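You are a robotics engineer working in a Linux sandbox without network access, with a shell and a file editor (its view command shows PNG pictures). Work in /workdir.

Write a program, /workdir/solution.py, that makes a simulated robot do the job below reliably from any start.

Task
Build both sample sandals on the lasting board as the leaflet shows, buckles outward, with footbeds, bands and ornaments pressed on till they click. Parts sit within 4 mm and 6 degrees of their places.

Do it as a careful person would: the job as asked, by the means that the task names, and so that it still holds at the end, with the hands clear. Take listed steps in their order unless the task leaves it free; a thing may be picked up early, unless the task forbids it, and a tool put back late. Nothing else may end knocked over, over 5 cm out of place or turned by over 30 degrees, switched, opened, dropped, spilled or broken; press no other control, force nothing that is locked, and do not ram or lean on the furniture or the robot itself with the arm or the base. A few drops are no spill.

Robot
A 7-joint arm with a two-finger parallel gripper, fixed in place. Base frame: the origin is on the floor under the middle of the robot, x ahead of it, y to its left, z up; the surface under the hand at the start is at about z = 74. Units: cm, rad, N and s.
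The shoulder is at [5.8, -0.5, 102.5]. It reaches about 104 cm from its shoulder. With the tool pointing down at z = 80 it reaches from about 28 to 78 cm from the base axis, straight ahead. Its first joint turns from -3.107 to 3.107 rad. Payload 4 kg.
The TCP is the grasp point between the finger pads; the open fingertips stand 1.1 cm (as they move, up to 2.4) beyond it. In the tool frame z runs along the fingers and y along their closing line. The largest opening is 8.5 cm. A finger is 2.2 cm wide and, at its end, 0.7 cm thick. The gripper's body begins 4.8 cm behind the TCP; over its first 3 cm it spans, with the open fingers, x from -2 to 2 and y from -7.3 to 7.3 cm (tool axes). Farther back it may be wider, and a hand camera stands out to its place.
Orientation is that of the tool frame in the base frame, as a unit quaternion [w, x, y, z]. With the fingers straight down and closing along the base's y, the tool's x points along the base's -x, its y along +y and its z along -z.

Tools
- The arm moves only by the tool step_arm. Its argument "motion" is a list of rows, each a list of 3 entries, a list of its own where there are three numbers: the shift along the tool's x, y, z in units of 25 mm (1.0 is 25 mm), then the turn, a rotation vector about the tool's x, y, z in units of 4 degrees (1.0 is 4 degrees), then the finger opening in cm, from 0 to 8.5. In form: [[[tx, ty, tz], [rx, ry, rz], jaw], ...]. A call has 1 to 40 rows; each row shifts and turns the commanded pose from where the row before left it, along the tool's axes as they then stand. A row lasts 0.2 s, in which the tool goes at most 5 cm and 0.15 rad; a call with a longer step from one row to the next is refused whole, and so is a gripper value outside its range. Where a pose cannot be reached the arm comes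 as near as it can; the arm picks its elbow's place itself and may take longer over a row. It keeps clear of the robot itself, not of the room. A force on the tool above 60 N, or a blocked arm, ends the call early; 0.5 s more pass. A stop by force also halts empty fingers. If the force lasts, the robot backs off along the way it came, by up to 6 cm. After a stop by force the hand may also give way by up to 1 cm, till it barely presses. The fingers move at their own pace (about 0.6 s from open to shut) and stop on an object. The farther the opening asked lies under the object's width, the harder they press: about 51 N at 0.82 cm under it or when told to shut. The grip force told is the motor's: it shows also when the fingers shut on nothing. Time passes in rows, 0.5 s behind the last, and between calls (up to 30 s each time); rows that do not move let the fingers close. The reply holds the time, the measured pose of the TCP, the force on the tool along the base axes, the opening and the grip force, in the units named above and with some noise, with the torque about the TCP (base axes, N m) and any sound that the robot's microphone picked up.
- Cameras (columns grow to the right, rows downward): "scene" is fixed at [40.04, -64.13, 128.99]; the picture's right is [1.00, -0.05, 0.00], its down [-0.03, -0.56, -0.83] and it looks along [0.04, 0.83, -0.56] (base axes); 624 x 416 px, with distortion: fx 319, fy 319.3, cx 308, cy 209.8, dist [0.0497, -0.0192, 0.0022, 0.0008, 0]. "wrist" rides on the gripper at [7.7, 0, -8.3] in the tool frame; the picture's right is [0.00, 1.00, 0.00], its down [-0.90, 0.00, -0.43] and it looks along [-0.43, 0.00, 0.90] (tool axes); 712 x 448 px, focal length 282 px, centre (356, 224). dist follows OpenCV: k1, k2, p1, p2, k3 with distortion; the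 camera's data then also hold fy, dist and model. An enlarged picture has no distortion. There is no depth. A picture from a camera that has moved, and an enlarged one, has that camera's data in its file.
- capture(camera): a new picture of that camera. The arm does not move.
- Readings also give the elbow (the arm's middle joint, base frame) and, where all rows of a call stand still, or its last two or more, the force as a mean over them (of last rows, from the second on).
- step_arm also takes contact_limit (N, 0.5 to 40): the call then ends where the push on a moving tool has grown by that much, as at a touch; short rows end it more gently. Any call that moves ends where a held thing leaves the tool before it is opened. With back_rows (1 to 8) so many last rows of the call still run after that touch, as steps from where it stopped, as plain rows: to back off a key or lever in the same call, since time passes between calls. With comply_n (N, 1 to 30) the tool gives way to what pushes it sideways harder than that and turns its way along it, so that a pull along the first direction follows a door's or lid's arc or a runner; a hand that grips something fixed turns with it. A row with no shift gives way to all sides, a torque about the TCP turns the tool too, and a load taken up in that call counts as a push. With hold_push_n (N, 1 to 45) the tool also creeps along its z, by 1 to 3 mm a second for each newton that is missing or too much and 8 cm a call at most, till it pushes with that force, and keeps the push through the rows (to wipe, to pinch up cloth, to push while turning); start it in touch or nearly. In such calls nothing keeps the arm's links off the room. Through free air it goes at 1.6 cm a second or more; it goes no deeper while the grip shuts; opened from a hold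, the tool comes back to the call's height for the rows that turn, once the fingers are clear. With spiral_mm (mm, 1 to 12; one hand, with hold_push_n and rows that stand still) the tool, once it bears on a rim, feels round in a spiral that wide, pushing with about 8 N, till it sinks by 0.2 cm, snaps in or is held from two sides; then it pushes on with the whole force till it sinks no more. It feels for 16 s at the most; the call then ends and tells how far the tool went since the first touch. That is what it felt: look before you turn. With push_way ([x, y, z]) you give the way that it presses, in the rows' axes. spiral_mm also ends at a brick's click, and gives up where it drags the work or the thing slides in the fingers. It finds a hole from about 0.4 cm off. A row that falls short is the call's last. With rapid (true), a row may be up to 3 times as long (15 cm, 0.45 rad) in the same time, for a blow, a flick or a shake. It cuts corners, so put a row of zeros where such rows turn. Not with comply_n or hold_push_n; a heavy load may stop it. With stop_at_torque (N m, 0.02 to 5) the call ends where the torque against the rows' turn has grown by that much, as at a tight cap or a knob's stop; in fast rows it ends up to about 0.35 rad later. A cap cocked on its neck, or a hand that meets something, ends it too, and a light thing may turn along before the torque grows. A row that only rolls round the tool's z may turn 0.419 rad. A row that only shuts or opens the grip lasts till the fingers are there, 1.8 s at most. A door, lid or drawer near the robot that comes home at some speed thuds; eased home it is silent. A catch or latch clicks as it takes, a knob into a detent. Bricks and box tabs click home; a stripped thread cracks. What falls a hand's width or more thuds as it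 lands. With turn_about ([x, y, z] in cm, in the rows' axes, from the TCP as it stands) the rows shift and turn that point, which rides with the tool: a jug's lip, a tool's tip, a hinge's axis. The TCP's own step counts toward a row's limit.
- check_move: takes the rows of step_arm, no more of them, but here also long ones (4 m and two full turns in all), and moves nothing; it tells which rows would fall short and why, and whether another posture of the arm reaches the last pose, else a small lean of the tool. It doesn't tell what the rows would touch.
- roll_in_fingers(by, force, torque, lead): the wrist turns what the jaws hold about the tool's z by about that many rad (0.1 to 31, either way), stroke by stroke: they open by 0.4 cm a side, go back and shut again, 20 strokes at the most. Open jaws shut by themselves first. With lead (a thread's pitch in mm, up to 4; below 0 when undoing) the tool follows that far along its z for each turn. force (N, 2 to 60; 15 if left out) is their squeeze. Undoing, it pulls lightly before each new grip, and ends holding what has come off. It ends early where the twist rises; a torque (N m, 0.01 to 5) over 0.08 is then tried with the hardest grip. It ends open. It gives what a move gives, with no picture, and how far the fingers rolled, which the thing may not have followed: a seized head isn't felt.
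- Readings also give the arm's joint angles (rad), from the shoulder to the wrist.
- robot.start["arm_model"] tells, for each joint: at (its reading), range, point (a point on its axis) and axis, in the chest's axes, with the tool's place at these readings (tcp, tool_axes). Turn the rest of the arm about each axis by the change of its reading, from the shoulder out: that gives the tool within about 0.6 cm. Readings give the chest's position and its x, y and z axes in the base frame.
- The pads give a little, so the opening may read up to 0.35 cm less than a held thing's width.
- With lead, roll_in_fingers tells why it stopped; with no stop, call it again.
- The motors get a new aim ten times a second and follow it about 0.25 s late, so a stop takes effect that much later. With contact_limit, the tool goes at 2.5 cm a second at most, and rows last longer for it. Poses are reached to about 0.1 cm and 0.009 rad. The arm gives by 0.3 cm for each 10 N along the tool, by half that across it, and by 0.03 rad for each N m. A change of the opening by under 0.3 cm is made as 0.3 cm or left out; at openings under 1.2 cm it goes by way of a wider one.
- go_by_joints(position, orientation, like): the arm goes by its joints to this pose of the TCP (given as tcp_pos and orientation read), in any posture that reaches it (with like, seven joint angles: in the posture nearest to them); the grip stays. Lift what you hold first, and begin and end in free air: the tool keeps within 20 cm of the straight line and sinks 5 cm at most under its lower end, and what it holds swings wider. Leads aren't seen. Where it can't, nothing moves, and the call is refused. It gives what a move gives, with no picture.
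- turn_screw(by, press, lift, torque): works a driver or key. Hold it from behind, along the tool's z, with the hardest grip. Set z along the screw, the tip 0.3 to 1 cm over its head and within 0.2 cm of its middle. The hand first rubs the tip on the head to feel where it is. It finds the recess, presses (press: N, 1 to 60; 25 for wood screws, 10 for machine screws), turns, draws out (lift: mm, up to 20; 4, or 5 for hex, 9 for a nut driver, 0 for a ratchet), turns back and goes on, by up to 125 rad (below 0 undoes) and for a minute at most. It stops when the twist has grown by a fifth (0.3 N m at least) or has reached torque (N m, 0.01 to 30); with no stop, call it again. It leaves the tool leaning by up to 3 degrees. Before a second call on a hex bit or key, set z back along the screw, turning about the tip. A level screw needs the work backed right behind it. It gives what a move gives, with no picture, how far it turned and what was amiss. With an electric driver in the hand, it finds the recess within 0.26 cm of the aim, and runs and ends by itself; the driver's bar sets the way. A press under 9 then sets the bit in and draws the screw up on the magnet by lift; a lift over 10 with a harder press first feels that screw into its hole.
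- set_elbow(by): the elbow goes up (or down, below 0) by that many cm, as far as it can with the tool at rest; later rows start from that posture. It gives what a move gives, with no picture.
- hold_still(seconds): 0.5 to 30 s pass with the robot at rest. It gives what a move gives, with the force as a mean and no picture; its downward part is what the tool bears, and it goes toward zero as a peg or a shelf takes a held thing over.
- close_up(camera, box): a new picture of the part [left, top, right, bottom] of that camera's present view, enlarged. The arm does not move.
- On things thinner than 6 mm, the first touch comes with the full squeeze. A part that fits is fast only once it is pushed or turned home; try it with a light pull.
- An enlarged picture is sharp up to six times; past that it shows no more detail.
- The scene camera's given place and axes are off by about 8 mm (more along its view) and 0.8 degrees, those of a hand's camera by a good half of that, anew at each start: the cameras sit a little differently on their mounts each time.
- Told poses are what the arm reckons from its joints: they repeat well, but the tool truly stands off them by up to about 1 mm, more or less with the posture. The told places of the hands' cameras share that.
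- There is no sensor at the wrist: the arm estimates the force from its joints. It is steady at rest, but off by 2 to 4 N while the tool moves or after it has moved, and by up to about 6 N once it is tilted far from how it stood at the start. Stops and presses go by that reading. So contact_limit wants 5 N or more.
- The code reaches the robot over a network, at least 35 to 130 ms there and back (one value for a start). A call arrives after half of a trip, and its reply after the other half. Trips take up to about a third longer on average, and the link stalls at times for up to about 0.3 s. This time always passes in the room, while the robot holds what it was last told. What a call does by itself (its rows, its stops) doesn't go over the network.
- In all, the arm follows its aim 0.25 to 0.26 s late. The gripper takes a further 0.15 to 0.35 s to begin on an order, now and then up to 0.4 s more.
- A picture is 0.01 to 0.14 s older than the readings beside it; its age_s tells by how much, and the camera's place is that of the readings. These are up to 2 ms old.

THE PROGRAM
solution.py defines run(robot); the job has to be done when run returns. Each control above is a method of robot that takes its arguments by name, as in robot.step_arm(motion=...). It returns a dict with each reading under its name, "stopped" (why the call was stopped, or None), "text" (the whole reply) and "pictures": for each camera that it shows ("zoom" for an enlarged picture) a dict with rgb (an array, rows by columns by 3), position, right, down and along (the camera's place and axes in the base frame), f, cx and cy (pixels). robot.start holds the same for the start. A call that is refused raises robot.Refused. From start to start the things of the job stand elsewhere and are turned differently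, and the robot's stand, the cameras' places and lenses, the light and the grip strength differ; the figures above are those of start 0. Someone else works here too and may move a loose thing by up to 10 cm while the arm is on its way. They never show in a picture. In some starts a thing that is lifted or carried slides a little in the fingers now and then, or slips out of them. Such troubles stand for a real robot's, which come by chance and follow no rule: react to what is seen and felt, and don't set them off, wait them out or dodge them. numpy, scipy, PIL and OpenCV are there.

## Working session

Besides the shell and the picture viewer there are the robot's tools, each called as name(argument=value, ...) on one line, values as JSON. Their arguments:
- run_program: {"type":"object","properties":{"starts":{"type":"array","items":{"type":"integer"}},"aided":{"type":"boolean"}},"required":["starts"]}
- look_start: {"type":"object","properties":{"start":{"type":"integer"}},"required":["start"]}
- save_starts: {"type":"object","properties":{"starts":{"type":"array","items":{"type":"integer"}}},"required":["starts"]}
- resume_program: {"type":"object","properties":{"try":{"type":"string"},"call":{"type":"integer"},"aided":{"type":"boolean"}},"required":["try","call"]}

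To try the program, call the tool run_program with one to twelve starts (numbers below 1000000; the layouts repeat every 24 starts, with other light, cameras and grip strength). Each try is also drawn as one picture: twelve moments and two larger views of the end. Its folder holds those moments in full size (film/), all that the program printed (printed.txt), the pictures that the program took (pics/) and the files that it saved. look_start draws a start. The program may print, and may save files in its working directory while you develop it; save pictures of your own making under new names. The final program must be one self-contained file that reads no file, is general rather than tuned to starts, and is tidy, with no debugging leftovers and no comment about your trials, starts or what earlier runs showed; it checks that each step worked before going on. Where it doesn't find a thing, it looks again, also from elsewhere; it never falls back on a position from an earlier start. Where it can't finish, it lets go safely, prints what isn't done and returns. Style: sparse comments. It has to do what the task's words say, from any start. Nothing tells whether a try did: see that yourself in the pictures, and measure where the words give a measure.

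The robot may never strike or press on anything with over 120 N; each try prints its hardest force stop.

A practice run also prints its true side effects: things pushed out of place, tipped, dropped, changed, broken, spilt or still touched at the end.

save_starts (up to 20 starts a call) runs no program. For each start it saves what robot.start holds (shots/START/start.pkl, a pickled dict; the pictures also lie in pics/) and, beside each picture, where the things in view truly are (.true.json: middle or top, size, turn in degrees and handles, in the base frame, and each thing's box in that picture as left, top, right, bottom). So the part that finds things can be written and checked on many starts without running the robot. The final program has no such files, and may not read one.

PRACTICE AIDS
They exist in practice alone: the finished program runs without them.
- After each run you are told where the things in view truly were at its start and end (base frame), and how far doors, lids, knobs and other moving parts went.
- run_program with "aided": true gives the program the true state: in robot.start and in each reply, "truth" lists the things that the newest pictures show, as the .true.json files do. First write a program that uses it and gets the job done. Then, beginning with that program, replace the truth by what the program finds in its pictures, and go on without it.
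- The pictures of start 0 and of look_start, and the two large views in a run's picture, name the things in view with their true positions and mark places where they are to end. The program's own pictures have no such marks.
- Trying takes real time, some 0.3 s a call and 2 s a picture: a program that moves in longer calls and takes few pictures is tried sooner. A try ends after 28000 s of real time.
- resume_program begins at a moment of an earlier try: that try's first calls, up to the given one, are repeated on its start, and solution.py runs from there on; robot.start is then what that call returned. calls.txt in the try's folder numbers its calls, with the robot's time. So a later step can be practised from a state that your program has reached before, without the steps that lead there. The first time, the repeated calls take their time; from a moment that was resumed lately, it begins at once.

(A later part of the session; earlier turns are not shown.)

```bash
cd /workdir; cat > tmp/t.py <<'E'
import json,pickle,numpy as np
for s in range(24):
    T={}
    for c in ['scene','wrist']:
        for t in json.load(open(f'shots/{s}/pics/000_{c}.true.json'))['things']:
            T[(t['name'],tuple(t['centre']))]=t
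    d=pickle.load(open(f'shots/{s}/start.pkl','rb'))
    print(s,'tcp',d['tcp_pos'],np.round(d['orientation'],2), len(T))
    ab=lambda n:''.join(w[0] for w in n.split()) if 'band' not in n and 'orn' not in n else n.split()[0][:3]
    print('   ',' '.join(f"{ab(t['name'])}({t['centre'][0]:.0f},{t['centre'][1]:.0f},{t['yaw']:.0f}{'' if t['tilt']==0 else ',t%d'%t['tilt']})" for k,t in sorted(T.items())))
    if s==1: print([t for t in T.values() if t['name']=='leaflet' or 'band' in t['name']])
E
python3 tmp/t.py
```

```text
0 tcp [54.34, 3.89, 101.23] [ 0. -0.  1. -0.] 16
    buc(41,54,-56,t90) buc(51,-1,-91,t90) con(46,15,112) con(51,54,-17) flo(45,28,168) flo(47,45,-92) ins(37,2,54,t90) ins(46,66,105,t90) lf(63,-18,-37) lm(73,59,88) lo(63,10,92) rf(62,75,46) rm(71,0,90) ro(62,46,93) toe(44,73,171,t90) toe(47,8,7,t90)
1 tcp [30.82, 34.16, 106.03] [0. 0. 1. 0.] 16
    buc(48,-13,-40,t90) buc(51,60,-168,t90) con(54,33,84) flo(40,41,-6) flo(50,23,124) ins(40,52,145,t90) ins(70,-38,-172,t88) l(37,13,90) lf(71,-31,103) lm(71,41,-96) lo(68,-5,91) rf(76,60,99) rm(67,-17,85) ro(70,30,92) toe(52,46,84,t90) toe(53,-4,121)
[{'name': 'toe band', 'centre': [53.2, -3.9, 76.0], 'size': [6.1, 2.0, 4.0], 'yaw': 121.0, 'tilt': 0, 'foot_top_z': [74.0, 77.9], 'box': [115, 264, 157, 295]}, {'name': 'buckle band', 'centre': [51.2, 60.5, 75.0], 'size': [5.8, 2.0, 4.4], 'yaw': -168.0, 'tilt': 90, 'foot_top_z': [74.0, 76.0], 'box': [495, 252, 528, 286]}, {'name': 'instep band', 'centre': [69.9, -38.0, 75.2], 'size': [4.7, 2.2, 6.0], 'yaw': -172.0, 'tilt': 88, 'foot_top_z': [74.0, 76.4], 'box': [0, 342, 10, 358]}, {'name': 'toe band', 'centre': [51.7, 45.7, 75.0], 'size': [6.1, 2.0, 4.0], 'yaw': 84.0, 'tilt': 90, 'foot_top_z': [74.0, 76.0], 'box': [407, 257, 447, 282]}, {'name': 'buckle band', 'centre':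 [48.5, -12.9, 75.0], 'size': [5.8, 2.0, 4.4], 'yaw': -40.0, 'tilt': 90, 'foot_top_z': [74.0, 76.0], 'box': [49, 242, 97, 277]}, {'name': 'instep band', 'centre': [39.7, 52.0, 75.1], 'size': [4.7, 2.2, 6.0], 'yaw': 145.0, 'tilt': 90, 'foot_top_z': [74.0, 76.2], 'box': [447, 181, 494, 223]}, {'name': 'leaflet', 'centre': [36.6, 13.0, 87.3], 'size': [42.0, 19.3, 26.5], 'yaw': 90.0, 'tilt': 0, 'foot_top_z': [74.0, 100.5], 'box': [0, 116, 356, 243]}]
2 tcp [48.51, -3.39, 106.64] [ 0.  0.  1. -0.] 16
    buc(38,62,141,t90) buc(48,-9,-74,t90) con(48,40,18) con(50,7,87) flo(37,-4,-28) flo(46,24,94) ins(29,56,83,t90) ins(51,-20,-137,t90) lf(77,-23,-119) lm(60,53,82) lo(65,5,85) rf(56,67,-105) rm(63,-7,88) ro(66,40,90) toe(42,50,-12,t90) toe(45,6,87)
3 tcp [11.48, -44.53, 105.2] [0. 0. 1. 0.] 16
    buc(-5,-41,1,t90) buc(57,-42,-51,t90) con(19,-40,167) con(49,-40,-33) flo(2,-40,119) flo(54,-33,2) ins(-17,-43,-145,t90) ins(76,-35,-83,t90) lf(-13,-67,16) lm(59,-61,-16) lo(9,-60,2) rf(74,-56,179) rm(-0,-58,-2) ro(45,-59,-1) toe(12,-45,-24) toe(68,-37,-104,t90)
4 tcp [26.6, 33.97, 109.04] [0. 0. 1. 0.] 16
    buc(37,54,-176,t90) buc(57,-23,28,t90) con(50,41,108) con(54,37,-125) flo(50,25,-167) flo(52,1,177) ins(45,63,64,t90) ins(53,-12,-24,t90) lf(68,-22,5) lm(70,52,93) lo(68,5,87) rf(74,64,86) rm(70,-5,89) ro(69,41,87) toe(49,53,139,t90) toe(52,8,-32,t90)
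5 tcp [50.11, -20.96, 99.57] [0. 0. 1. 0.] 16
    buc(35,-14,-153,t90) buc(55,53,-21,t90) con(46,31,-9) con(48,-20,-28) flo(45,7,-138) flo(48,-2,136) ins(28,51,-64,t90) ins(48,-30,-108,t90) lf(66,-30,95) lm(64,42,90) lo(65,-4,82) rf(71,56,-120) rm(63,-16,-90) ro(66,32,89) toe(46,-13,104,t90) toe(47,40,-118,t90)
6 tcp [42.87, 24.74, 108.86] [0. 0. 1. 0.] 16
    buc(47,61,55,t90) buc(53,-27,10,t90) con(50,26,56) con(52,54,-102) flo(44,-7,155) flo(51,49,73) ins(53,36,-146,t90) ins(61,-34,-94,t90) lf(72,-21,91) lm(68,46,89) lo(68,1,92) rf(68,64,177) rm(70,-10,88) ro(70,36,91) toe(43,50,-54,t90) toe(52,-5,74,t90)
7 tcp [40.96, -13.94, 108.29] [0. 0. 1. 0.] 16
    buc(50,46,-82,t90) buc(72,-30,79,t90) con(50,17,160) con(50,27,90) flo(50,22,73) flo(54,-10,123) ins(56,-33,143,t90) ins(64,70,95,t90) lf(62,-20,88) lm(67,49,91) lo(73,2,92) rf(68,58,90) rm(72,-10,84) ro(68,36,88) toe(52,0,98) toe(53,35,63,t90)
8 tcp [39.62, 30.27, 101.97] [0. 0. 1. 0.] 16
    buc(42,60,6,t90) buc(43,-4,-135,t90) con(50,14,77) con(53,47,-62) flo(50,24,9) flo(51,30,89) ins(35,49,-84,t90) ins(69,-30,52,t90) lf(68,-16,90) lm(68,50,92) lo(69,5,88) rf(64,63,85) rm(66,-6,93) ro(68,40,92) toe(47,49,178,t90) toe(52,6,147,t90)
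9 tcp [46.53, 17.07, 106.1] [0. 0. 1. 0.] 16
    buc(41,47,-95,t90) buc(51,-14,-174,t90) con(51,33,-172) con(51,2,-94) flo(50,19,112) flo(56,29,77) ins(50,57,1,t90) ins(74,-26,-12,t90) lf(61,-40,-97) lm(64,42,94) lo(72,-5,92) rf(74,61,30) rm(69,-16,86) ro(73,31,93) toe(48,49,-88,t90) toe(54,-4,-67,t90)
10 tcp [34.06, 30.94, 106.65] [0. 0. 1. 0.] 16
    buc(42,-7,-152,t90) buc(45,50,-167,t90) con(50,25,89) con(51,-14,-180) flo(50,2,73) flo(51,13,99) ins(53,46,-172,t90) ins(56,-24,-101,t90) lf(78,-30,79) lm(71,49,110) lo(68,-1,91) rf(58,68,-59) rm(70,-14,89) ro(70,35,87) toe(51,-5,-15,t90) toe(54,36,-79,t90)
11 tcp [48.03, 25.35, 99.25] [ 0.  0.  1. -0.] 16
    buc(53,-13,70,t90) buc(54,57,-175,t90) con(46,47,21) con(51,10,172) flo(50,29,92) flo(55,4,-33) ins(40,52,175,t90) ins(54,-25,-152,t90) lf(71,-27,143) lm(67,47,93) lo(70,-0,92) rf(72,60,-107) rm(70,-10,89) ro(73,37,91) toe(44,-9,75,t90) toe(50,35,105)
12 tcp [29.32, 35.43, 98.52] [ 0.  0.  1. -0.] 16
    buc(39,-3,-90,t90) buc(45,55,-60,t90) con(46,35,77) con(47,40,-87) flo(45,26,103) flo(45,14,53) ins(46,-4,-142,t90) ins(59,74,10,t90) lf(66,-22,-118) lm(62,52,89) lo(62,7,91) rf(64,62,87) rm(64,-4,85) ro(64,41,85) toe(46,47,-4,t90) toe(48,6,89)
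13 tcp [42.02, 18.68, 100.69] [0. 0. 1. 0.] 16
    buc(39,51,-176,t90) buc(55,-26,-124,t90) con(52,30,84) con(52,-12,-20) flo(51,9,-109) flo(52,-3,6) ins(52,43,131,t90) ins(58,-38,31,t90) l(37,13,90) lf(79,-32,-124) lm(68,42,89) lo(69,-5,95) rf(68,59,-157) rm(73,-16,-95) ro(68,31,94) toe(42,-14,117,t90)
14 tcp [35.76, 40.93, 98.83] [0. 0. 1. 0.] 16
    buc(55,30,98,t90) buc(55,-16,-10,t90) con(50,1,14) con(50,20,84) flo(51,12,108) flo(55,39,175) ins(43,49,-90,t90) ins(62,-32,-87,t90) lf(79,-34,-125) lm(70,42,92) lo(68,-4,93) rf(73,58,-134) rm(71,-17,91) ro(72,31,88) toe(46,-11,-11,t90) toe(55,51,-166,t90)
15 tcp [47.94, -4.18, 99.75] [-0.  0.  1.  0.] 16
    buc(43,-9,-165,t90) buc(57,48,63,t90) con(51,43,-123) con(56,1,124) flo(50,12,76) flo(50,26,-11) ins(55,-22,62,t90) ins(67,60,118,t90) lf(72,-23,-95) lm(75,45,87) lo(73,1,90) rf(44,64,-113) rm(69,-10,88) ro(68,34,88) toe(52,-9,-156,t90) toe(53,36,42,t90)
16 tcp [45.06, 30.5, 105.96] [0. 0. 1. 0.] 16
    buc(41,62,39,t90) buc(46,-8,-104,t90) con(50,8,-176) con(55,47,-21) flo(47,2,38) flo(48,52,-35) ins(28,66,-167,t90) ins(54,-14,99,t90) lf(66,-19,180) lm(65,61,92) lo(65,11,97) rf(52,74,81) rm(64,-1,85) ro(70,46,-87) toe(37,3,165,t90) toe(51,43,158,t90)
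17 tcp [46.1, 14.18, 104.53] [0. 0. 1. 0.] 16
    buc(35,51,61,t90) buc(42,-4,-23,t90) con(52,52,140) con(57,5,-144) flo(50,32,119) flo(51,24,106) ins(36,67,23,t90) ins(54,-23,60,t90) lf(66,-23,18) lm(70,50,92) lo(71,6,91) rf(64,66,101) rm(68,-5,85) ro(72,40,-90) toe(52,-2,-148,t90) toe(56,42,-175,t90)
18 tcp [49.43, -4.76, 109.04] [0. 0. 1. 0.] 16
    buc(42,60,-43,t90) buc(70,-8,-172,t90) con(56,42,-176) con(57,-15,-124) flo(55,29,0) flo(55,25,92) ins(49,2,68,t90) ins(57,48,-3,t90) lf(72,-22,-45) lm(73,56,91) lo(74,11,95) rf(64,70,-72) rm(73,0,87) ro(74,46,90) toe(56,17,90) toe(57,56,117,t90)
19 tcp [24.04, 39.18, 99.38] [ 0.  0.  1. -0.] 16
    buc(44,54,103,t90) buc(49,-6,93,t90) con(31,52,60) con(45,14,31) flo(46,30,-170) ins(35,65,-132,t90) ins(50,-25,144,t90) l(32,23,90) lf(64,-15,89) lm(64,52,90) lo(65,6,97) rf(60,68,35) rm(62,-6,89) ro(65,40,83) toe(47,40,-109,t90) toe(48,4,102)
20 tcp [45.63, 5.76, 103.74] [0. 0. 1. 0.] 16
    buc(38,70,-179,t90) buc(50,-20,31,t90) con(47,43,-128) con(50,11,-101) flo(47,1,171) flo(48,56,-107) ins(53,78,126,t90) ins(57,-11,-165,t90) lf(73,-17,121) lm(62,57,91) lo(66,10,94) rf(63,67,86) rm(63,-2,92) ro(64,46,87) toe(36,58,-11,t90) toe(38,0,-25,t90)
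21 tcp [45.96, 1.34, 107.1] [0. 0. 1. 0.] 16
    buc(48,58,124,t90) buc(53,-8,-156,t90) con(55,9,77) con(56,30,86) flo(55,23,79) flo(56,16,118) ins(48,49,-50,t90) ins(59,-25,119,t90) lf(80,-27,-107) lm(72,50,90) lo(74,-0,93) rf(73,62,-96) rm(72,-10,90) ro(73,36,88) toe(57,37,69,t90) toe(58,2,-70,t90)
22 tcp [21.58, 43.52, 103.64] [ 0. -0.  1.  0.] 16
    buc(52,65,-74,t90) buc(54,-6,12,t90) con(50,57,17) con(51,22,92) flo(50,27,70) flo(51,16,-14) ins(52,49,105,t90) ins(54,-15,146,t90) lf(73,-13,24) lm(75,61,83) lo(71,15,94) rf(62,75,92) rm(67,4,87) ro(68,50,87) toe(34,67,39,t90) toe(49,7,-119,t90)
23 tcp [44.26, 12.3, 107.26] [-0.  0.  1. -0.] 16
    buc(27,47,-5,t90) buc(29,-8,-136,t90) con(45,6,113) con(46,30,81) flo(46,17,113) flo(46,-0,44) ins(47,43,175,t90) ins(47,-18,-9,t90) lf(57,-28,-10) lm(69,46,98) lo(63,0,92) rf(62,64,14) rm(65,-9,91) ro(64,34,88) toe(39,45,-180,t90) toe(46,-8,136,t90)
```

```bash
cd /workdir; cat > lib0.py <<'E'
import numpy as np, cv2, pickle
from scipy.spatial.transform import Rotation as Rot
def quat_R(q): return Rot.from_quat([q[1],q[2],q[3],q[0]]).as_matrix()
def down(yaw,pitch=0.0):
    c,s=np.cos(yaw),np.sin(yaw)
    R=np.array([[c,s,0],[s,-c,0],[0,0,-1.0]])
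    return R@Rot.from_rotvec([0,pitch,0]).as_matrix()
class Arm:
    def __init__(s,robot):
        s.r=robot; s.take(robot.start); s.jaw=8.5
    def take(s,o):
        s.o=o; s.p=np.array(o['tcp_pos'],float); s.R=quat_R(o['orientation']); return o
    def rows(s,p0,R0,p1,R1,v=4.0,w=0.14):
        rv=Rot.from_matrix(R0.T@R1).as_rotvec()
        n=int(max(1,np.ceil(np.linalg.norm(p1-p0)/v),np.ceil(np.linalg.norm(rv)/w)))
        out=[];R=R0
        for i in range(n):
            out.append([(R.T@(p1-p0)/n/2.5).tolist(),(rv/n/np.radians(4)).tolist(),s.jaw])
            R=R@Rot.from_rotvec(rv/n).as_matrix()
        return out
    def go(s,p,R=None,v=4.0,w=0.14,**kw):
        R=s.R if R is None else R
        rows=s.rows(s.p,s.R,np.array(p,float),R,v,w)
        for i in range(0,len(rows),40):
            o=s.take(s.r.step_arm(motion=rows[i:i+40],**kw))
        print('go',np.round(p,2),'->',o['tcp_pos'],'angerr',round(np.linalg.norm(Rot.from_matrix(R.T@s.R).as_rotvec()),4),o['joint angles'],o['stopped'],o['contact_force'],list(o['pictures']))
        return o
E
cat lib0.py > solution.py; cat >> solution.py <<'E'
def run(robot):
    a=Arm(robot)
    print(robot.start.keys()); print(robot.start.get('truth'))
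    a.go([62,20,108],down(np.pi))
    a.go([62,28,108],down(np.pi/2))
    o=a.go([62,28,108],down(0))
    print(o['text']); print(o.keys())
    o=a.go([58,28,96],down(0,np.radians(-35)))
    o=robot.capture(camera='wrist'); print(o['text'],o.keys())
    for b in [[178,0,356,112],[356,0,534,112],[178,112,356,224],[356,112,534,224],[178,0,534,224]]:
        o=robot.close_up(camera='wrist',box=b)
        print(o['text'],{k:(v if k!='rgb' else v.shape) for k,v in o['pictures']['zoom'].items()})
E
```

```text
(no output)
```

run_program(starts=[0], aided=true)

```text
start 0: the program ran to its end; ended at 11 s after 10 calls; force stops 0; side effects: none; picture: runs/004_start0/film.png
truly, at the start (base frame, cm): left outsole middle [63.0, 10.5, 75.1], turned 92.0 degrees; left midsole middle [72.7, 58.9, 74.5], turned 88.0 degrees; right outsole middle [62.1, 45.8, 75.1], turned 93.0 degrees; right midsole middle [70.6, 0.4, 74.5], turned 90.0 degrees; left footbed middle [62.9, -18.4, 74.5], turned -37.0 degrees; toe band middle [47.1, 7.7, 75.0], turned 7.0 degrees; flower ornament middle [46.6, 44.9, 74.5], turned -92.0 degrees; buckle band middle [41.3, 54.1, 75.0], turned -56.0 degrees; instep band middle [36.6, 1.7, 75.1], turned 54.0 degrees; concho ornament middle [46.0, 15.3, 74.5], turned 112.0 degrees; right footbed middle [61.8, 74.9, 74.5], turned 46.0 degrees; toe band middle [43.9, 73.1, 75.0], turned 171.0 degrees; flower ornament middle [45.0, 28.5, 74.5], turned 168.0 degrees; buckle band middle [51.4, -0.9, 75.0], turned -91.0 degrees; instep band middle [46.4, 66.1, 75.1], turned 105.0 degrees; concho ornament middle [50.8, 53.7, 74.5], turned -17.0 degrees
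truly, at the end (base frame, cm): left outsole middle [63.0, 10.5, 75.1], turned 92.0 degrees; left midsole middle [72.7, 58.9, 74.5], turned 88.0 degrees; right outsole middle [62.1, 45.8, 75.1], turned 93.0 degrees; right midsole middle [70.6, 0.4, 74.5], turned 90.0 degrees; left footbed middle [62.9, -18.4, 74.5], turned -37.0 degrees; toe band middle [47.1, 7.7, 75.0], turned 7.0 degrees; flower ornament middle [46.6, 44.9, 74.5], turned -92.0 degrees; buckle band middle [41.3, 54.1, 75.0], turned -56.0 degrees; instep band middle [36.6, 1.7, 75.1], turned 54.0 degrees; concho ornament middle [46.0, 15.3, 74.5], turned 112.0 degrees; right footbed middle [61.8, 74.9, 74.5], turned 46.0 degrees; toe band middle [43.9, 73.1, 75.0], turned 171.0 degrees; flower ornament middle [45.0, 28.5, 74.5], turned 168.0 degrees; buckle band middle [51.4, -0.9, 75.0], turned -91.0 degrees; instep band middle [46.4, 66.1, 75.1], turned 105.0 degrees; concho ornament middle [50.8, 53.7, 74.5], turned -17.0 degrees
5 [0.384, 0.909, -0.45, 0.361, 0.368, 1.894, -0.548] None [0.7, -2.1, 0.5] []
time: 9.0
tcp_pos: [62.0, 27.91, 107.96]
orientation: [-0.003, 1.0, -0.001, 0.002]
contact_force: [0.7, -2.1, 0.5]
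moment: [0.37, 0.18, 0.06]
finger_gap: 8.53
finger_force: 0.1
joint angles: [0.384, 0.909, -0.45, 0.361, 0.368, 1.894, -0.548]
elbow: [36.9, 11.81, 128.5]
joints allow a turn about the tool's z of: [2.618, -3.665]
chest position: [-0.0, 0.0, 102.47]
chest axes: [[1.0, 0.0, 0.0], [0.0, 1.0, 0.0], [0.0, 0.0, 1.0]]
dict_keys(['stopped', 'text', 'time', 'tcp_pos', 'orientation', 'contact_force', 'moment', 'finger_gap', 'finger_force', 'joint angles', 'elbow', "joints allow a turn about the tool's z of", 'chest position', 'chest axes', 'truth', 'pictures'])
go [58 28 96] -> [61.08, 27.9, 105.36] angerr 0.4928 [0.429, 1.009, -0.101, 0.204, 0.028, 2.035, -0.48] None [0.4, 2.0, 0.3] []
taken dict_keys(['stopped', 'text', 'taken', 'truth', 'pictures'])
4.00 times; it has an f, cx and cy of its own {'position': array([ 69.6 ,  27.85, 112.64]), 'right': array([-0.0036, -1.    , -0.0044]), 'down': array([-8.452e-01,  7.000e-04,  5.345e-01]), 'along': array([-0.5345,  0.0057, -0.8452]), 'f': 1126.8, 'cx': 712.0, 'cy': 896.0, 'age_s': 0.037, 'rgb': (448, 712, 3)}
4.00 times; it has an f, cx and cy of its own {'position': array([ 69.6 ,  27.85, 112.65]), 'right': array([-0.0036, -1.    , -0.0045]), 'down': array([-8.452e-01,  7.000e-04,  5.345e-01]), 'along': array([-0.5345,  0.0057, -0.8452]), 'f': 1126.8, 'cx': 0.0, 'cy': 896.0, 'age_s': 0.03, 'rgb': (448, 712, 3)}
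4.00 times; it has an f, cx and cy of its own {'position': array([ 69.59,  27.85, 112.65]), 'right': array([-0.0035, -1.    , -0.0045]), 'down': array([-8.452e-01,  6.000e-04,  5.344e-01]), 'along': array([-0.5344,  0.0056, -0.8452]), 'f': 1126.8, 'cx': 712.0, 'cy': 448.0, 'age_s': 0.033, 'rgb': (448, 712, 3)}
4.00 times; it has an f, cx and cy of its own {'position': array([ 69.59,  27.85, 112.65]), 'right': array([-0.0035, -1.    , -0.0045]), 'down': array([-8.452e-01,  6.000e-04,  5.344e-01]), 'along': array([-0.5344,  0.0056, -0.8452]), 'f': 1126.8, 'cx': 0.0, 'cy': 448.0, 'age_s': 0.016, 'rgb': (448, 712, 3)}
2.00 times; it has an f, cx and cy of its own {'position': array([ 69.59,  27.86, 112.66]), 'right': array([-0.0035, -1.    , -0.0045]), 'down': array([-8.453e-01,  6.000e-04,  5.343e-01]), 'along': array([-0.5343,  0.0056, -0.8453]), 'f': 563.4, 'cx': 356.0, 'cy': 448.0, 'age_s': 0.02, 'rgb': (448, 712, 3)}
```

```bash
cd /workdir; ls runs/004_start0 runs/004_start0/pics; cat runs/004_start0/calls.txt; head -c 1500 runs/004_start0/printed.txt; grep ^go runs/004_start0/printed.txt
```

```text
runs/004_start0:
calls.txt
film
film.png
pics
printed.txt
solution.py

runs/004_start0/pics:
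000_scene.json
000_scene.png
000_wrist.json
000_wrist.png
007_wrist.json
007_wrist.png
008_zoom.json
008_zoom.png
009_zoom.json
009_zoom.png
010_zoom.json
010_zoom.png
011_zoom.json
011_zoom.png
012_zoom.json
012_zoom.png
1 2.3 s step_arm
2 5.3 s step_arm
3 9.0 s step_arm
4 11.0 s step_arm
5 11.1 s capture
6 11.1 s close_up
7 11.2 s close_up
8 11.2 s close_up
9 11.3 s close_up
10 11.3 s close_up
dict_keys(['stopped', 'text', 'time', 'tcp_pos', 'orientation', 'contact_force', 'moment', 'finger_gap', 'finger_force', 'joint angles', 'elbow', 'chest position', 'chest axes', 'truth', 'pictures', 'arm_model'])
[{'name': 'left outsole', 'centre': [63.0, 10.5, 75.1], 'size': [7.5, 21.8, 2.2], 'yaw': 92.0, 'tilt': 0, 'foot_top_z': [74.0, 76.2]}, {'name': 'left midsole', 'centre': [72.7, 58.9, 74.5], 'size': [7.5, 21.8, 1.0], 'yaw': 88.0, 'tilt': 0, 'foot_top_z': [74.0, 75.0]}, {'name': 'right outsole', 'centre': [62.1, 45.8, 75.1], 'size': [7.5, 21.8, 2.2], 'yaw': 93.0, 'tilt': 0, 'foot_top_z': [74.0, 76.2]}, {'name': 'right midsole', 'centre': [70.6, 0.4, 74.5], 'size': [7.5, 21.8, 1.0], 'yaw': 90.0, 'tilt': 0, 'foot_top_z': [74.0, 75.0]}, {'name': 'left footbed', 'centre': [62.9, -18.4, 74.5], 'size': [7.5, 21.8, 1.1], 'yaw': -37.0, 'tilt': 0, 'foot_top_z': [74.0, 75.1]}, {'name': 'toe band', 'centre': [47.1, 7.7, 75.0], 'size': [6.1, 2.0, 4.0], 'yaw': 7.0, 'tilt': 90, 'foot_top_z': [74.0, 76.0]}, {'name': 'flower ornament', 'centre': [46.6, 44.9, 74.5], 'size': [2.6, 2.6, 1.0], 'yaw': -92.0, 'tilt': 0, 'foot_top_z': [74.0, 75.0]}, {'name': 'buckle band', 'centre': [41.3, 54.1, 75.0], 'size': [5.8, 2.0, 4.4], 'yaw': -56.0, 'tilt': 90, 'foot_top_z': [74.0, 76.0]}, {'name': 'instep band', 'centre': [36.6, 1.7, 75.1], 'size': [4.7, 2.2, 6.0], 'yaw': 54.0, 'tilt': 90, 'foot_top_z':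 [74.0, 76.2]}, {'name': 'concho ornament', 'centre': [46.0, 15.3, 74.5], 'size': [2.4, 2.4, 1.0],go [ 62  20 108] -> [62.07, 19.9, 108.01] angerr 0.0028 [0.112, 0.846, -0.859, 0.625, 0.627, 1.824, 2.557] None [0.2, -0.6, -0.5] []
go [ 62  28 108] -> [61.96, 28.09, 107.97] angerr 0.0063 [0.382, 0.941, -0.569, 0.311, 0.482, 1.936, 1.012] None [0.0, -1.5, -0.5] []
go [ 62  28 108] -> [62.0, 27.91, 107.96] angerr 0.0075 [0.384, 0.909, -0.45, 0.361, 0.368, 1.894, -0.548] None [0.7, -2.1, 0.5] []
go [58 28 96] -> [61.08, 27.9, 105.36] angerr 0.4928 [0.429, 1.009, -0.101, 0.204, 0.028, 2.035, -0.48] None [0.4, 2.0, 0.3] []
```

View /workdir/runs/004_start0/film.png

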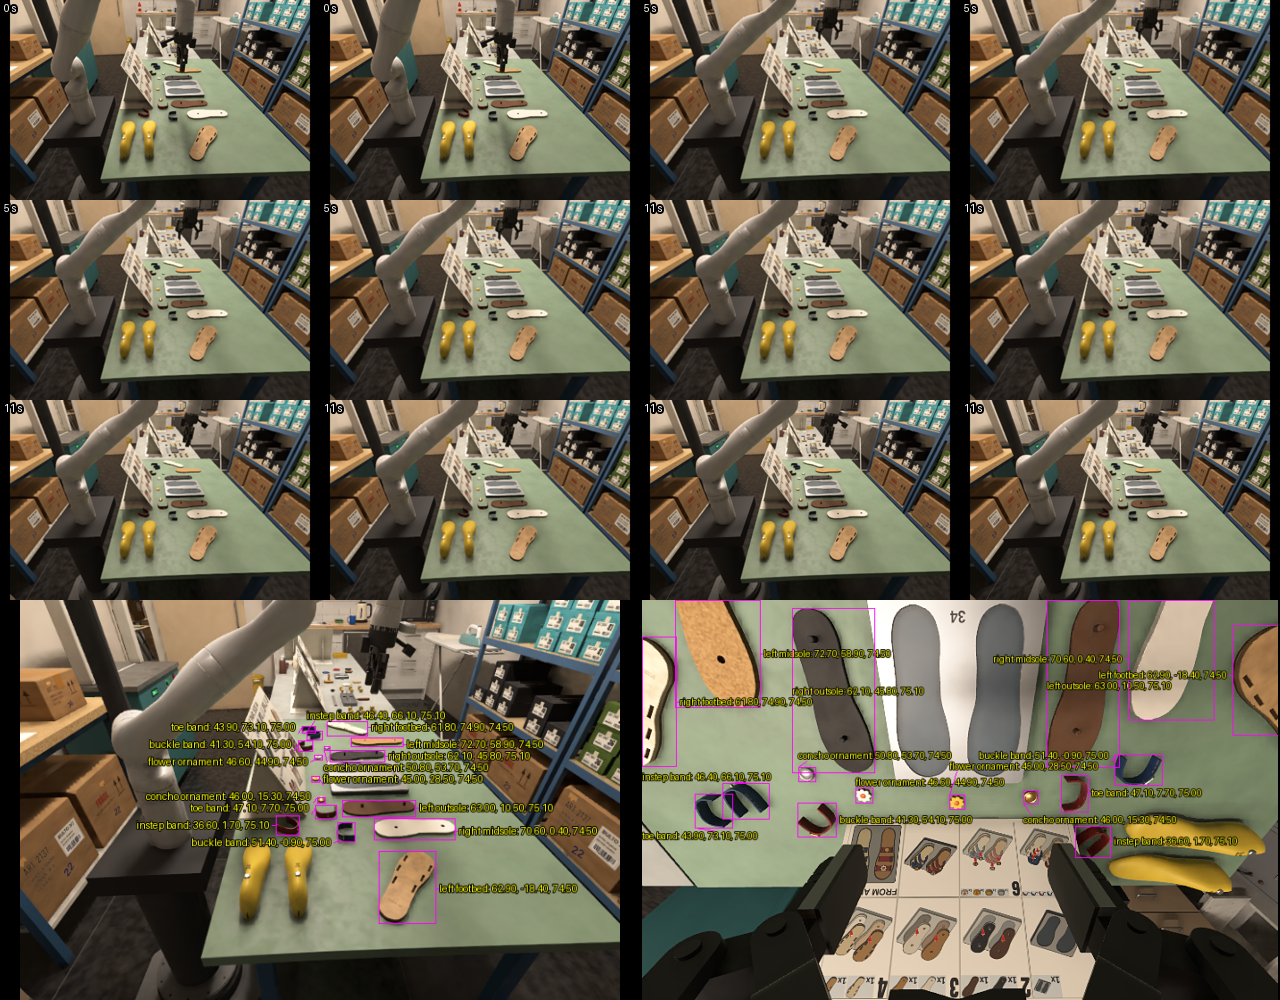

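```bash
cd /workdir; cat >> lib0.py <<'E'
def proj(pic,P):
    d=np.asarray(P,float)-pic['position']
    z=d@pic['along']
    return np.stack([pic['cx']+pic['f']*(d@pic['right'])/z,pic['cy']+pic['f']*(d@pic['down'])/z],-1)
def wrist_cam(p,R):
    return dict(position=p+R@np.array([7.7,0,-8.3]),right=R@np.array([0,1.,0]),down=R@np.array([-0.9026,0,-0.4304]),along=R@np.array([-0.4304,0,0.9026]),f=281.7,cx=356,cy=224)
def zoom_at(a,P,k):
    u,v=proj(wrist_cam(a.p,a.R),P)
    w,h=356/k,224/k
    u=np.clip(u,w,712-w);v=np.clip(v,h,448-h)
    return a.r.close_up(camera='wrist',box=[float(u-w),float(v-h),float(u+w),float(v+h)])['pictures']['zoom']
E
cat lib0.py > solution.py; cat >> solution.py <<'E'
def run(robot):
    a=Arm(robot)
    a.go([54,20,104],down(np.pi))
    a.go([54,20,104],down(np.pi/2))
    a.go([54,20,104],down(0))
    for y in [9,18.5,28,37.5]:
        a.go([49,y,92],down(0,np.radians(-20)))
        robot.capture(camera='wrist')
        zoom_at(a,[35.5,y,91],3)
        zoom_at(a,[39.5,y,80],3)
E
```

```text
(no output)
```

run_program(starts=[0])

```text
start 0: the program ran to its end; ended at 14 s after 19 calls; force stops 0; side effects: none; picture: runs/005_start0/film.png
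truly, at the start (base frame, cm): left outsole middle [63.0, 10.5, 75.1], turned 92.0 degrees; left midsole middle [72.7, 58.9, 74.5], turned 88.0 degrees; right outsole middle [62.1, 45.8, 75.1], turned 93.0 degrees; right midsole middle [70.6, 0.4, 74.5], turned 90.0 degrees; left footbed middle [62.9, -18.4, 74.5], turned -37.0 degrees; toe band middle [47.1, 7.7, 75.0], turned 7.0 degrees; flower ornament middle [46.6, 44.9, 74.5], turned -92.0 degrees; buckle band middle [41.3, 54.1, 75.0], turned -56.0 degrees; instep band middle [36.6, 1.7, 75.1], turned 54.0 degrees; concho ornament middle [46.0, 15.3, 74.5], turned 112.0 degrees; right footbed middle [61.8, 74.9, 74.5], turned 46.0 degrees; toe band middle [43.9, 73.1, 75.0], turned 171.0 degrees; flower ornament middle [45.0, 28.5, 74.5], turned 168.0 degrees; buckle band middle [51.4, -0.9, 75.0], turned -91.0 degrees; instep band middle [46.4, 66.1, 75.1], turned 105.0 degrees; concho ornament middle [50.8, 53.7, 74.5], turned -17.0 degrees
truly, at the end (base frame, cm): left outsole middle [63.0, 10.5, 75.1], turned 92.0 degrees; left midsole middle [72.7, 58.9, 74.5], turned 88.0 degrees; right outsole middle [62.1, 45.8, 75.1], turned 93.0 degrees; right midsole middle [70.6, 0.4, 74.5], turned 90.0 degrees; left footbed middle [62.9, -18.4, 74.5], turned -37.0 degrees; toe band middle [47.1, 7.7, 75.0], turned 7.0 degrees; flower ornament middle [46.6, 44.9, 74.5], turned -92.0 degrees; buckle band middle [41.3, 54.1, 75.0], turned -56.0 degrees; instep band middle [36.6, 1.7, 75.1], turned 54.0 degrees; concho ornament middle [46.0, 15.3, 74.5], turned 112.0 degrees; right footbed middle [61.8, 74.9, 74.5], turned 46.0 degrees; toe band middle [43.9, 73.1, 75.0], turned 171.0 degrees; flower ornament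 middle [45.0, 28.5, 74.5], turned 168.0 degrees; buckle band middle [51.4, -0.9, 75.0], turned -91.0 degrees; instep band middle [46.4, 66.1, 75.1], turned 105.0 degrees; concho ornament middle [50.8, 53.7, 74.5], turned -17.0 degrees
go [ 54  20 104] -> [54.03, 20.06, 103.99] angerr 0.0045 [-0.056, 0.681, -0.937, 1.157, 0.534, 1.545, 2.368] None [1.5, -1.2, 0.3] []
go [ 54  20 104] -> [53.94, 20.01, 103.98] angerr 0.0063 [0.091, 0.576, -0.559, 1.175, 0.288, 1.464, 0.963] None [1.2, -1.4, 0.7] []
go [ 54  20 104] -> [54.0, 19.94, 104.03] angerr 0.0057 [0.271, 0.527, -0.22, 1.182, 0.112, 1.44, -0.478] None [2.6, 0.0, 0.8] []
go [49  9 92] -> [48.94, 8.99, 91.98] angerr 0.0117 [0.047, 0.695, -0.206, 1.353, 0.051, 1.456, -0.241] None [-0.8, -2.7, -0.9] []
go [49.  18.5 92. ] -> [49.03, 18.48, 91.96] angerr 0.0106 [0.218, 0.738, -0.218, 1.264, 0.017, 1.47, -0.407] None [0.0, -0.4, 0.6] []
go [49 28 92] -> [48.96, 27.97, 92.06] angerr 0.0042 [0.38, 0.831, -0.22, 1.077, -0.016, 1.546, -0.553] None [0.8, -1.1, 0.1] []
go [49.  37.5 92. ] -> [49.19, 37.42, 92.12] angerr 0.0096 [0.529, 0.974, -0.218, 0.777, -0.047, 1.676, -0.679] None [1.5, -1.0, 0.0] []
```

```bash
cd /workdir; cat > mont.py <<'E'
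import sys,cv2,numpy as np,glob
# usage: mont.py out cols scale [rot] files...
out,cols,sc=sys.argv[1],int(sys.argv[2]),float(sys.argv[3]); fs=sys.argv[4:]
rot=False
if fs[0]=='rot': rot=True; fs=fs[1:]
ims=[]
for f in fs:
    im=cv2.imread(f)
    if rot: im=im[::-1,::-1].copy()
    im=cv2.resize(im,None,fx=sc,fy=sc,interpolation=cv2.INTER_AREA if sc<1 else cv2.INTER_CUBIC)
    cv2.putText(im,f.split('/')[-1][:-4],(3,14),0,0.45,(0,255,255),1); ims.append(im)
h=max(i.shape[0] for i in ims); w=max(i.shape[1] for i in ims)
rows=(len(ims)+cols-1)//cols
M=np.zeros((rows*h,cols*w,3),np.uint8)
for k,i in enumerate(ims): M[k//cols*h:k//cols*h+i.shape[0],k%cols*w:k%cols*w+i.shape[1]]=i
cv2.imwrite(out,M)
E
python3 mont.py tmp/a.png 2 1 rot runs/005_start0/pics/*zoom.png
```

```text
(no output)
```

View /workdir/tmp/a.png

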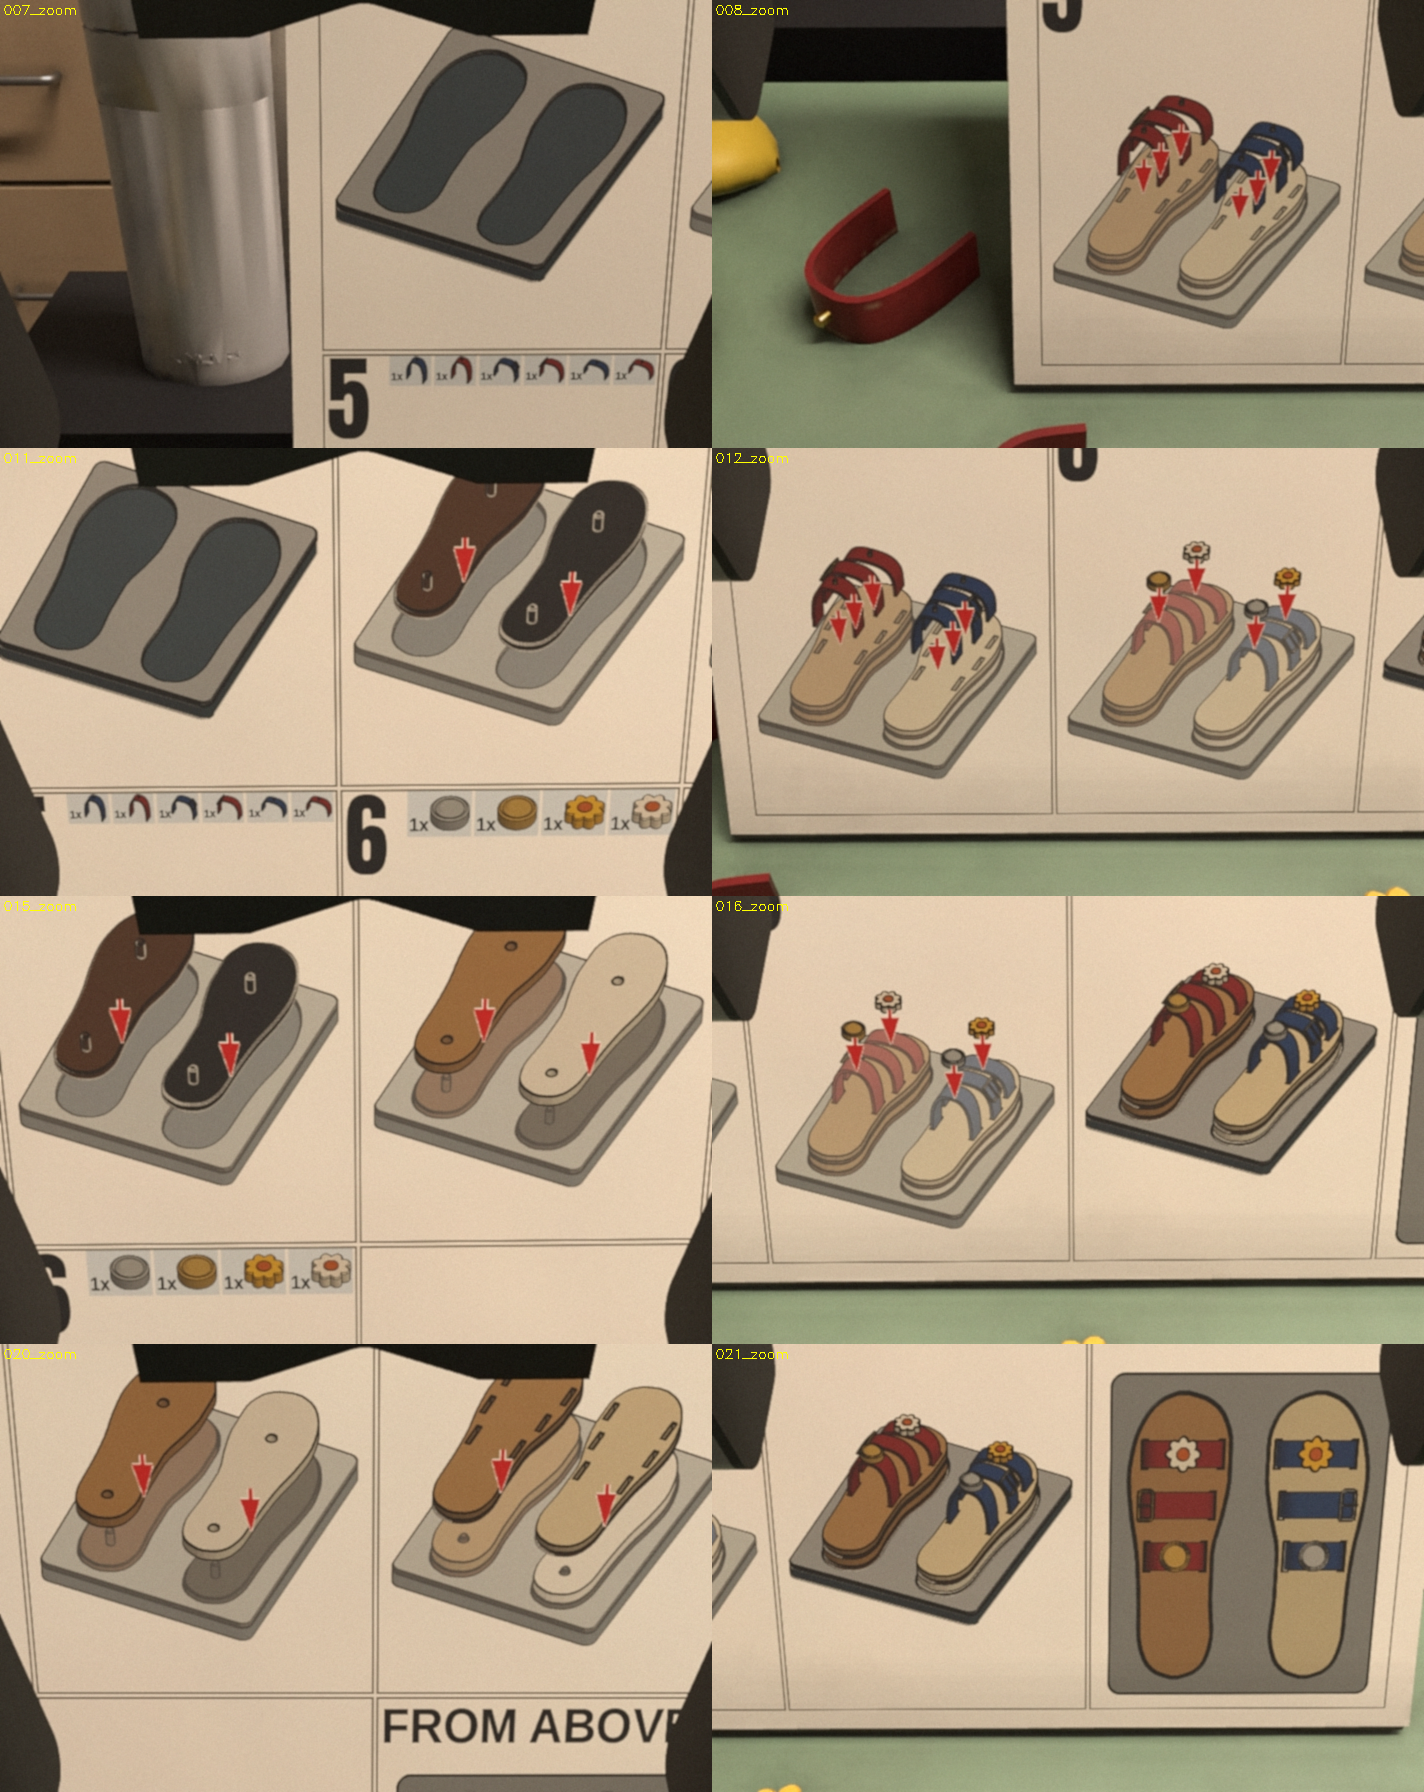

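```bash
cd /workdir
cat lib0.py > solution.py; cat >> solution.py <<'E'
def scene_zoom(a,P,k):
    pic=a.r.start['pictures']['scene']
    u,v=proj(pic,P); w,h=312/k,208/k
    u=np.clip(u,w,624-w);v=np.clip(v,h,416-h)
    return a.r.close_up(camera='scene',box=[float(u-w),float(v-h),float(u+w),float(v+h)])
def run(robot):
    a=Arm(robot)
    a.go([50,-20,100],down(np.pi))
    scene_zoom(a,[50,-20,114],1.8)
    a.go([50,-20,100],down(np.pi/2))
    scene_zoom(a,[50,-20,114],1.8)
    a.go([54,-5,100],down(0))
    # bands from above
    for P in [[51.4,-0.9,75],[47.1,7.7,75]]:
        a.go([P[0]+1,P[1],84],down(0))
        zoom_at(a,P,3)
    a.go([50,15.3,84],down(0)); zoom_at(a,[46,15.3,74.5],6)
    a.go([49,28.5,84],down(0)); zoom_at(a,[45,28.5,74.5],6)
    a.go([56,23,86],down(0)); robot.capture(camera='wrist')
    zoom_at(a,[52,23,75],4)
    a.go([56,10.5,84],down(0)); zoom_at(a,[58,10.5,75],4)
    a.go([58,0,84],down(0)); zoom_at(a,[66,0,75],4)
    a.go([56,-18,84],down(0)); zoom_at(a,[65,-15,75],2.5)
    a.go([56,-1,84],down(np.pi/2)); a.go([56,-1,84],down(np.pi*0.9)); zoom_at(a,[51.4,-0.9,75],3)
    a.go([51,-8,80],down(-np.pi/2+2*np.pi*0.99)); zoom_at(a,[51.4,-0.9,75],3)
    zoom_at(a,[60,10.5,75],6)
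E
```

```text
(no output)
```

run_program(starts=[0])

```text
start 0: the program ran to its end; ended at 29 s after 28 calls; force stops 0; side effects: none; picture: runs/006_start0/film.png
truly, at the start (base frame, cm): left outsole middle [63.0, 10.5, 75.1], turned 92.0 degrees; left midsole middle [72.7, 58.9, 74.5], turned 88.0 degrees; right outsole middle [62.1, 45.8, 75.1], turned 93.0 degrees; right midsole middle [70.6, 0.4, 74.5], turned 90.0 degrees; left footbed middle [62.9, -18.4, 74.5], turned -37.0 degrees; toe band middle [47.1, 7.7, 75.0], turned 7.0 degrees; flower ornament middle [46.6, 44.9, 74.5], turned -92.0 degrees; buckle band middle [41.3, 54.1, 75.0], turned -56.0 degrees; instep band middle [36.6, 1.7, 75.1], turned 54.0 degrees; concho ornament middle [46.0, 15.3, 74.5], turned 112.0 degrees; right footbed middle [61.8, 74.9, 74.5], turned 46.0 degrees; toe band middle [43.9, 73.1, 75.0], turned 171.0 degrees; flower ornament middle [45.0, 28.5, 74.5], turned 168.0 degrees; buckle band middle [51.4, -0.9, 75.0], turned -91.0 degrees; instep band middle [46.4, 66.1, 75.1], turned 105.0 degrees; concho ornament middle [50.8, 53.7, 74.5], turned -17.0 degrees
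truly, at the end (base frame, cm): left outsole middle [63.0, 10.5, 75.1], turned 92.0 degrees; left midsole middle [72.7, 58.9, 74.5], turned 88.0 degrees; right outsole middle [62.1, 45.8, 75.1], turned 93.0 degrees; right midsole middle [70.6, 0.4, 74.5], turned 90.0 degrees; left footbed middle [62.9, -18.4, 74.5], turned -37.0 degrees; toe band middle [47.1, 7.7, 75.0], turned 7.0 degrees; buckle band middle [41.3, 54.1, 75.0], turned -56.0 degrees; instep band middle [36.6, 1.7, 75.1], turned 54.0 degrees; concho ornament middle [46.0, 15.3, 74.5], turned 112.0 degrees; toe band middle [43.9, 73.1, 75.0], turned 171.0 degrees; buckle band middle [51.4, -0.9, 75.0], turned -91.0 degrees; instep band middle [46.4, 66.1, 75.1], turned 105.0 degrees; shoe last middle [39.0, -15.0, 77.8], turned 90.0 degrees; shoe last middle [29.0, -15.0, 77.8], turned 90.0 degrees; lasting board middle [62.0, 28.0, 75.0], turned 90.0 degrees; leaflet middle [31.6, 28.0, 87.3], turned 90.0 degrees
go [ 50 -20 100] -> [50.0, -20.06, 99.91] angerr 0.0035 [-1.061, 0.754, -1.234, 1.4, 0.705, 1.47, 2.998] None [0.3, -0.3, 1.1] []
go [ 50 -20 100] -> [50.01, -19.97, 100.04] angerr 0.0063 [-0.915, 0.592, -0.841, 1.396, 0.44, 1.353, 1.628] None [2.3, -1.9, 0.5] []
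go [ 54  -5 100] -> [54.01, -5.05, 100.1] angerr 0.0049 [-0.386, 0.492, -0.443, 1.41, 0.209, 1.288, -0.072] None [1.9, -3.0, 1.5] []
go [52.4 -0.9 84. ] -> [52.43, -0.97, 83.9] angerr 0.0075 [-0.274, 0.651, -0.387, 1.73, 0.326, 0.826, -0.264] None [1.4, -1.1, 0.4] []
go [48.1  7.7 84. ] -> [48.06, 7.72, 84.02] angerr 0.006 [-0.084, 0.581, -0.38, 1.862, 0.307, 0.75, -0.464] None [0.0, -0.8, -0.4] []
go [50.  15.3 84. ] -> [50.08, 15.37, 83.99] angerr 0.002 [0.08, 0.653, -0.387, 1.723, 0.319, 0.827, -0.614] None [0.6, -1.3, 0.9] []
go [49.  28.5 84. ] -> [49.01, 28.46, 84.0] angerr 0.0063 [0.368, 0.738, -0.358, 1.534, 0.297, 0.927, -0.822] None [0.7, -2.5, 0.6] []
go [56 23 86] -> [56.02, 23.04, 86.02] angerr 0.002 [0.218, 0.778, -0.382, 1.377, 0.305, 1.044, -0.656] None [0.0, -1.5, -1.7] []
go [56.  10.5 84. ] -> [55.93, 10.44, 84.03] angerr 0.0063 [-0.026, 0.728, -0.375, 1.56, 0.307, 0.913, -0.452] None [0.3, -2.1, -0.2] []
go [58  0 84] -> [57.96, -0.02, 84.08] angerr 0.0063 [-0.234, 0.745, -0.393, 1.529, 0.333, 0.93, -0.265] None [1.0, -1.2, 1.0] []
go [ 56 -18  84] -> [56.0, -18.05, 84.13] angerr 0.0 [-0.581, 0.773, -0.407, 1.473, 0.344, 0.967, 0.082] None [1.5, -1.0, -0.5] []
go [56 -1 84] -> [56.04, -1.06, 83.87] angerr 0.0104 [-0.466, 0.827, -0.777, 1.587, 0.665, 1.012, 1.051] None [-0.8, -1.7, -0.6] []
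go [56 -1 84] -> [56.06, -1.02, 83.99] angerr 0.0075 [-0.593, 0.956, -1.066, 1.588, 0.897, 1.148, 2.15] None [2.7, -1.1, 0.7] []
go [51 -8 80] -> [52.67, -5.57, 81.39] angerr 0.6281 [-0.733, 1.651, -1.957, 1.712, 1.595, 1.965, 3.061] None [1.3, -0.7, -2.1] []
```

```bash
cd /workdir; f=(runs/006_start0/pics/*zoom.png); python3 mont.py tmp/a.png 2 1 ${f[@]:0:6};  python3 mont.py tmp/b.png 2 1 ${f[@]:6}
```

```text
(no output)
```

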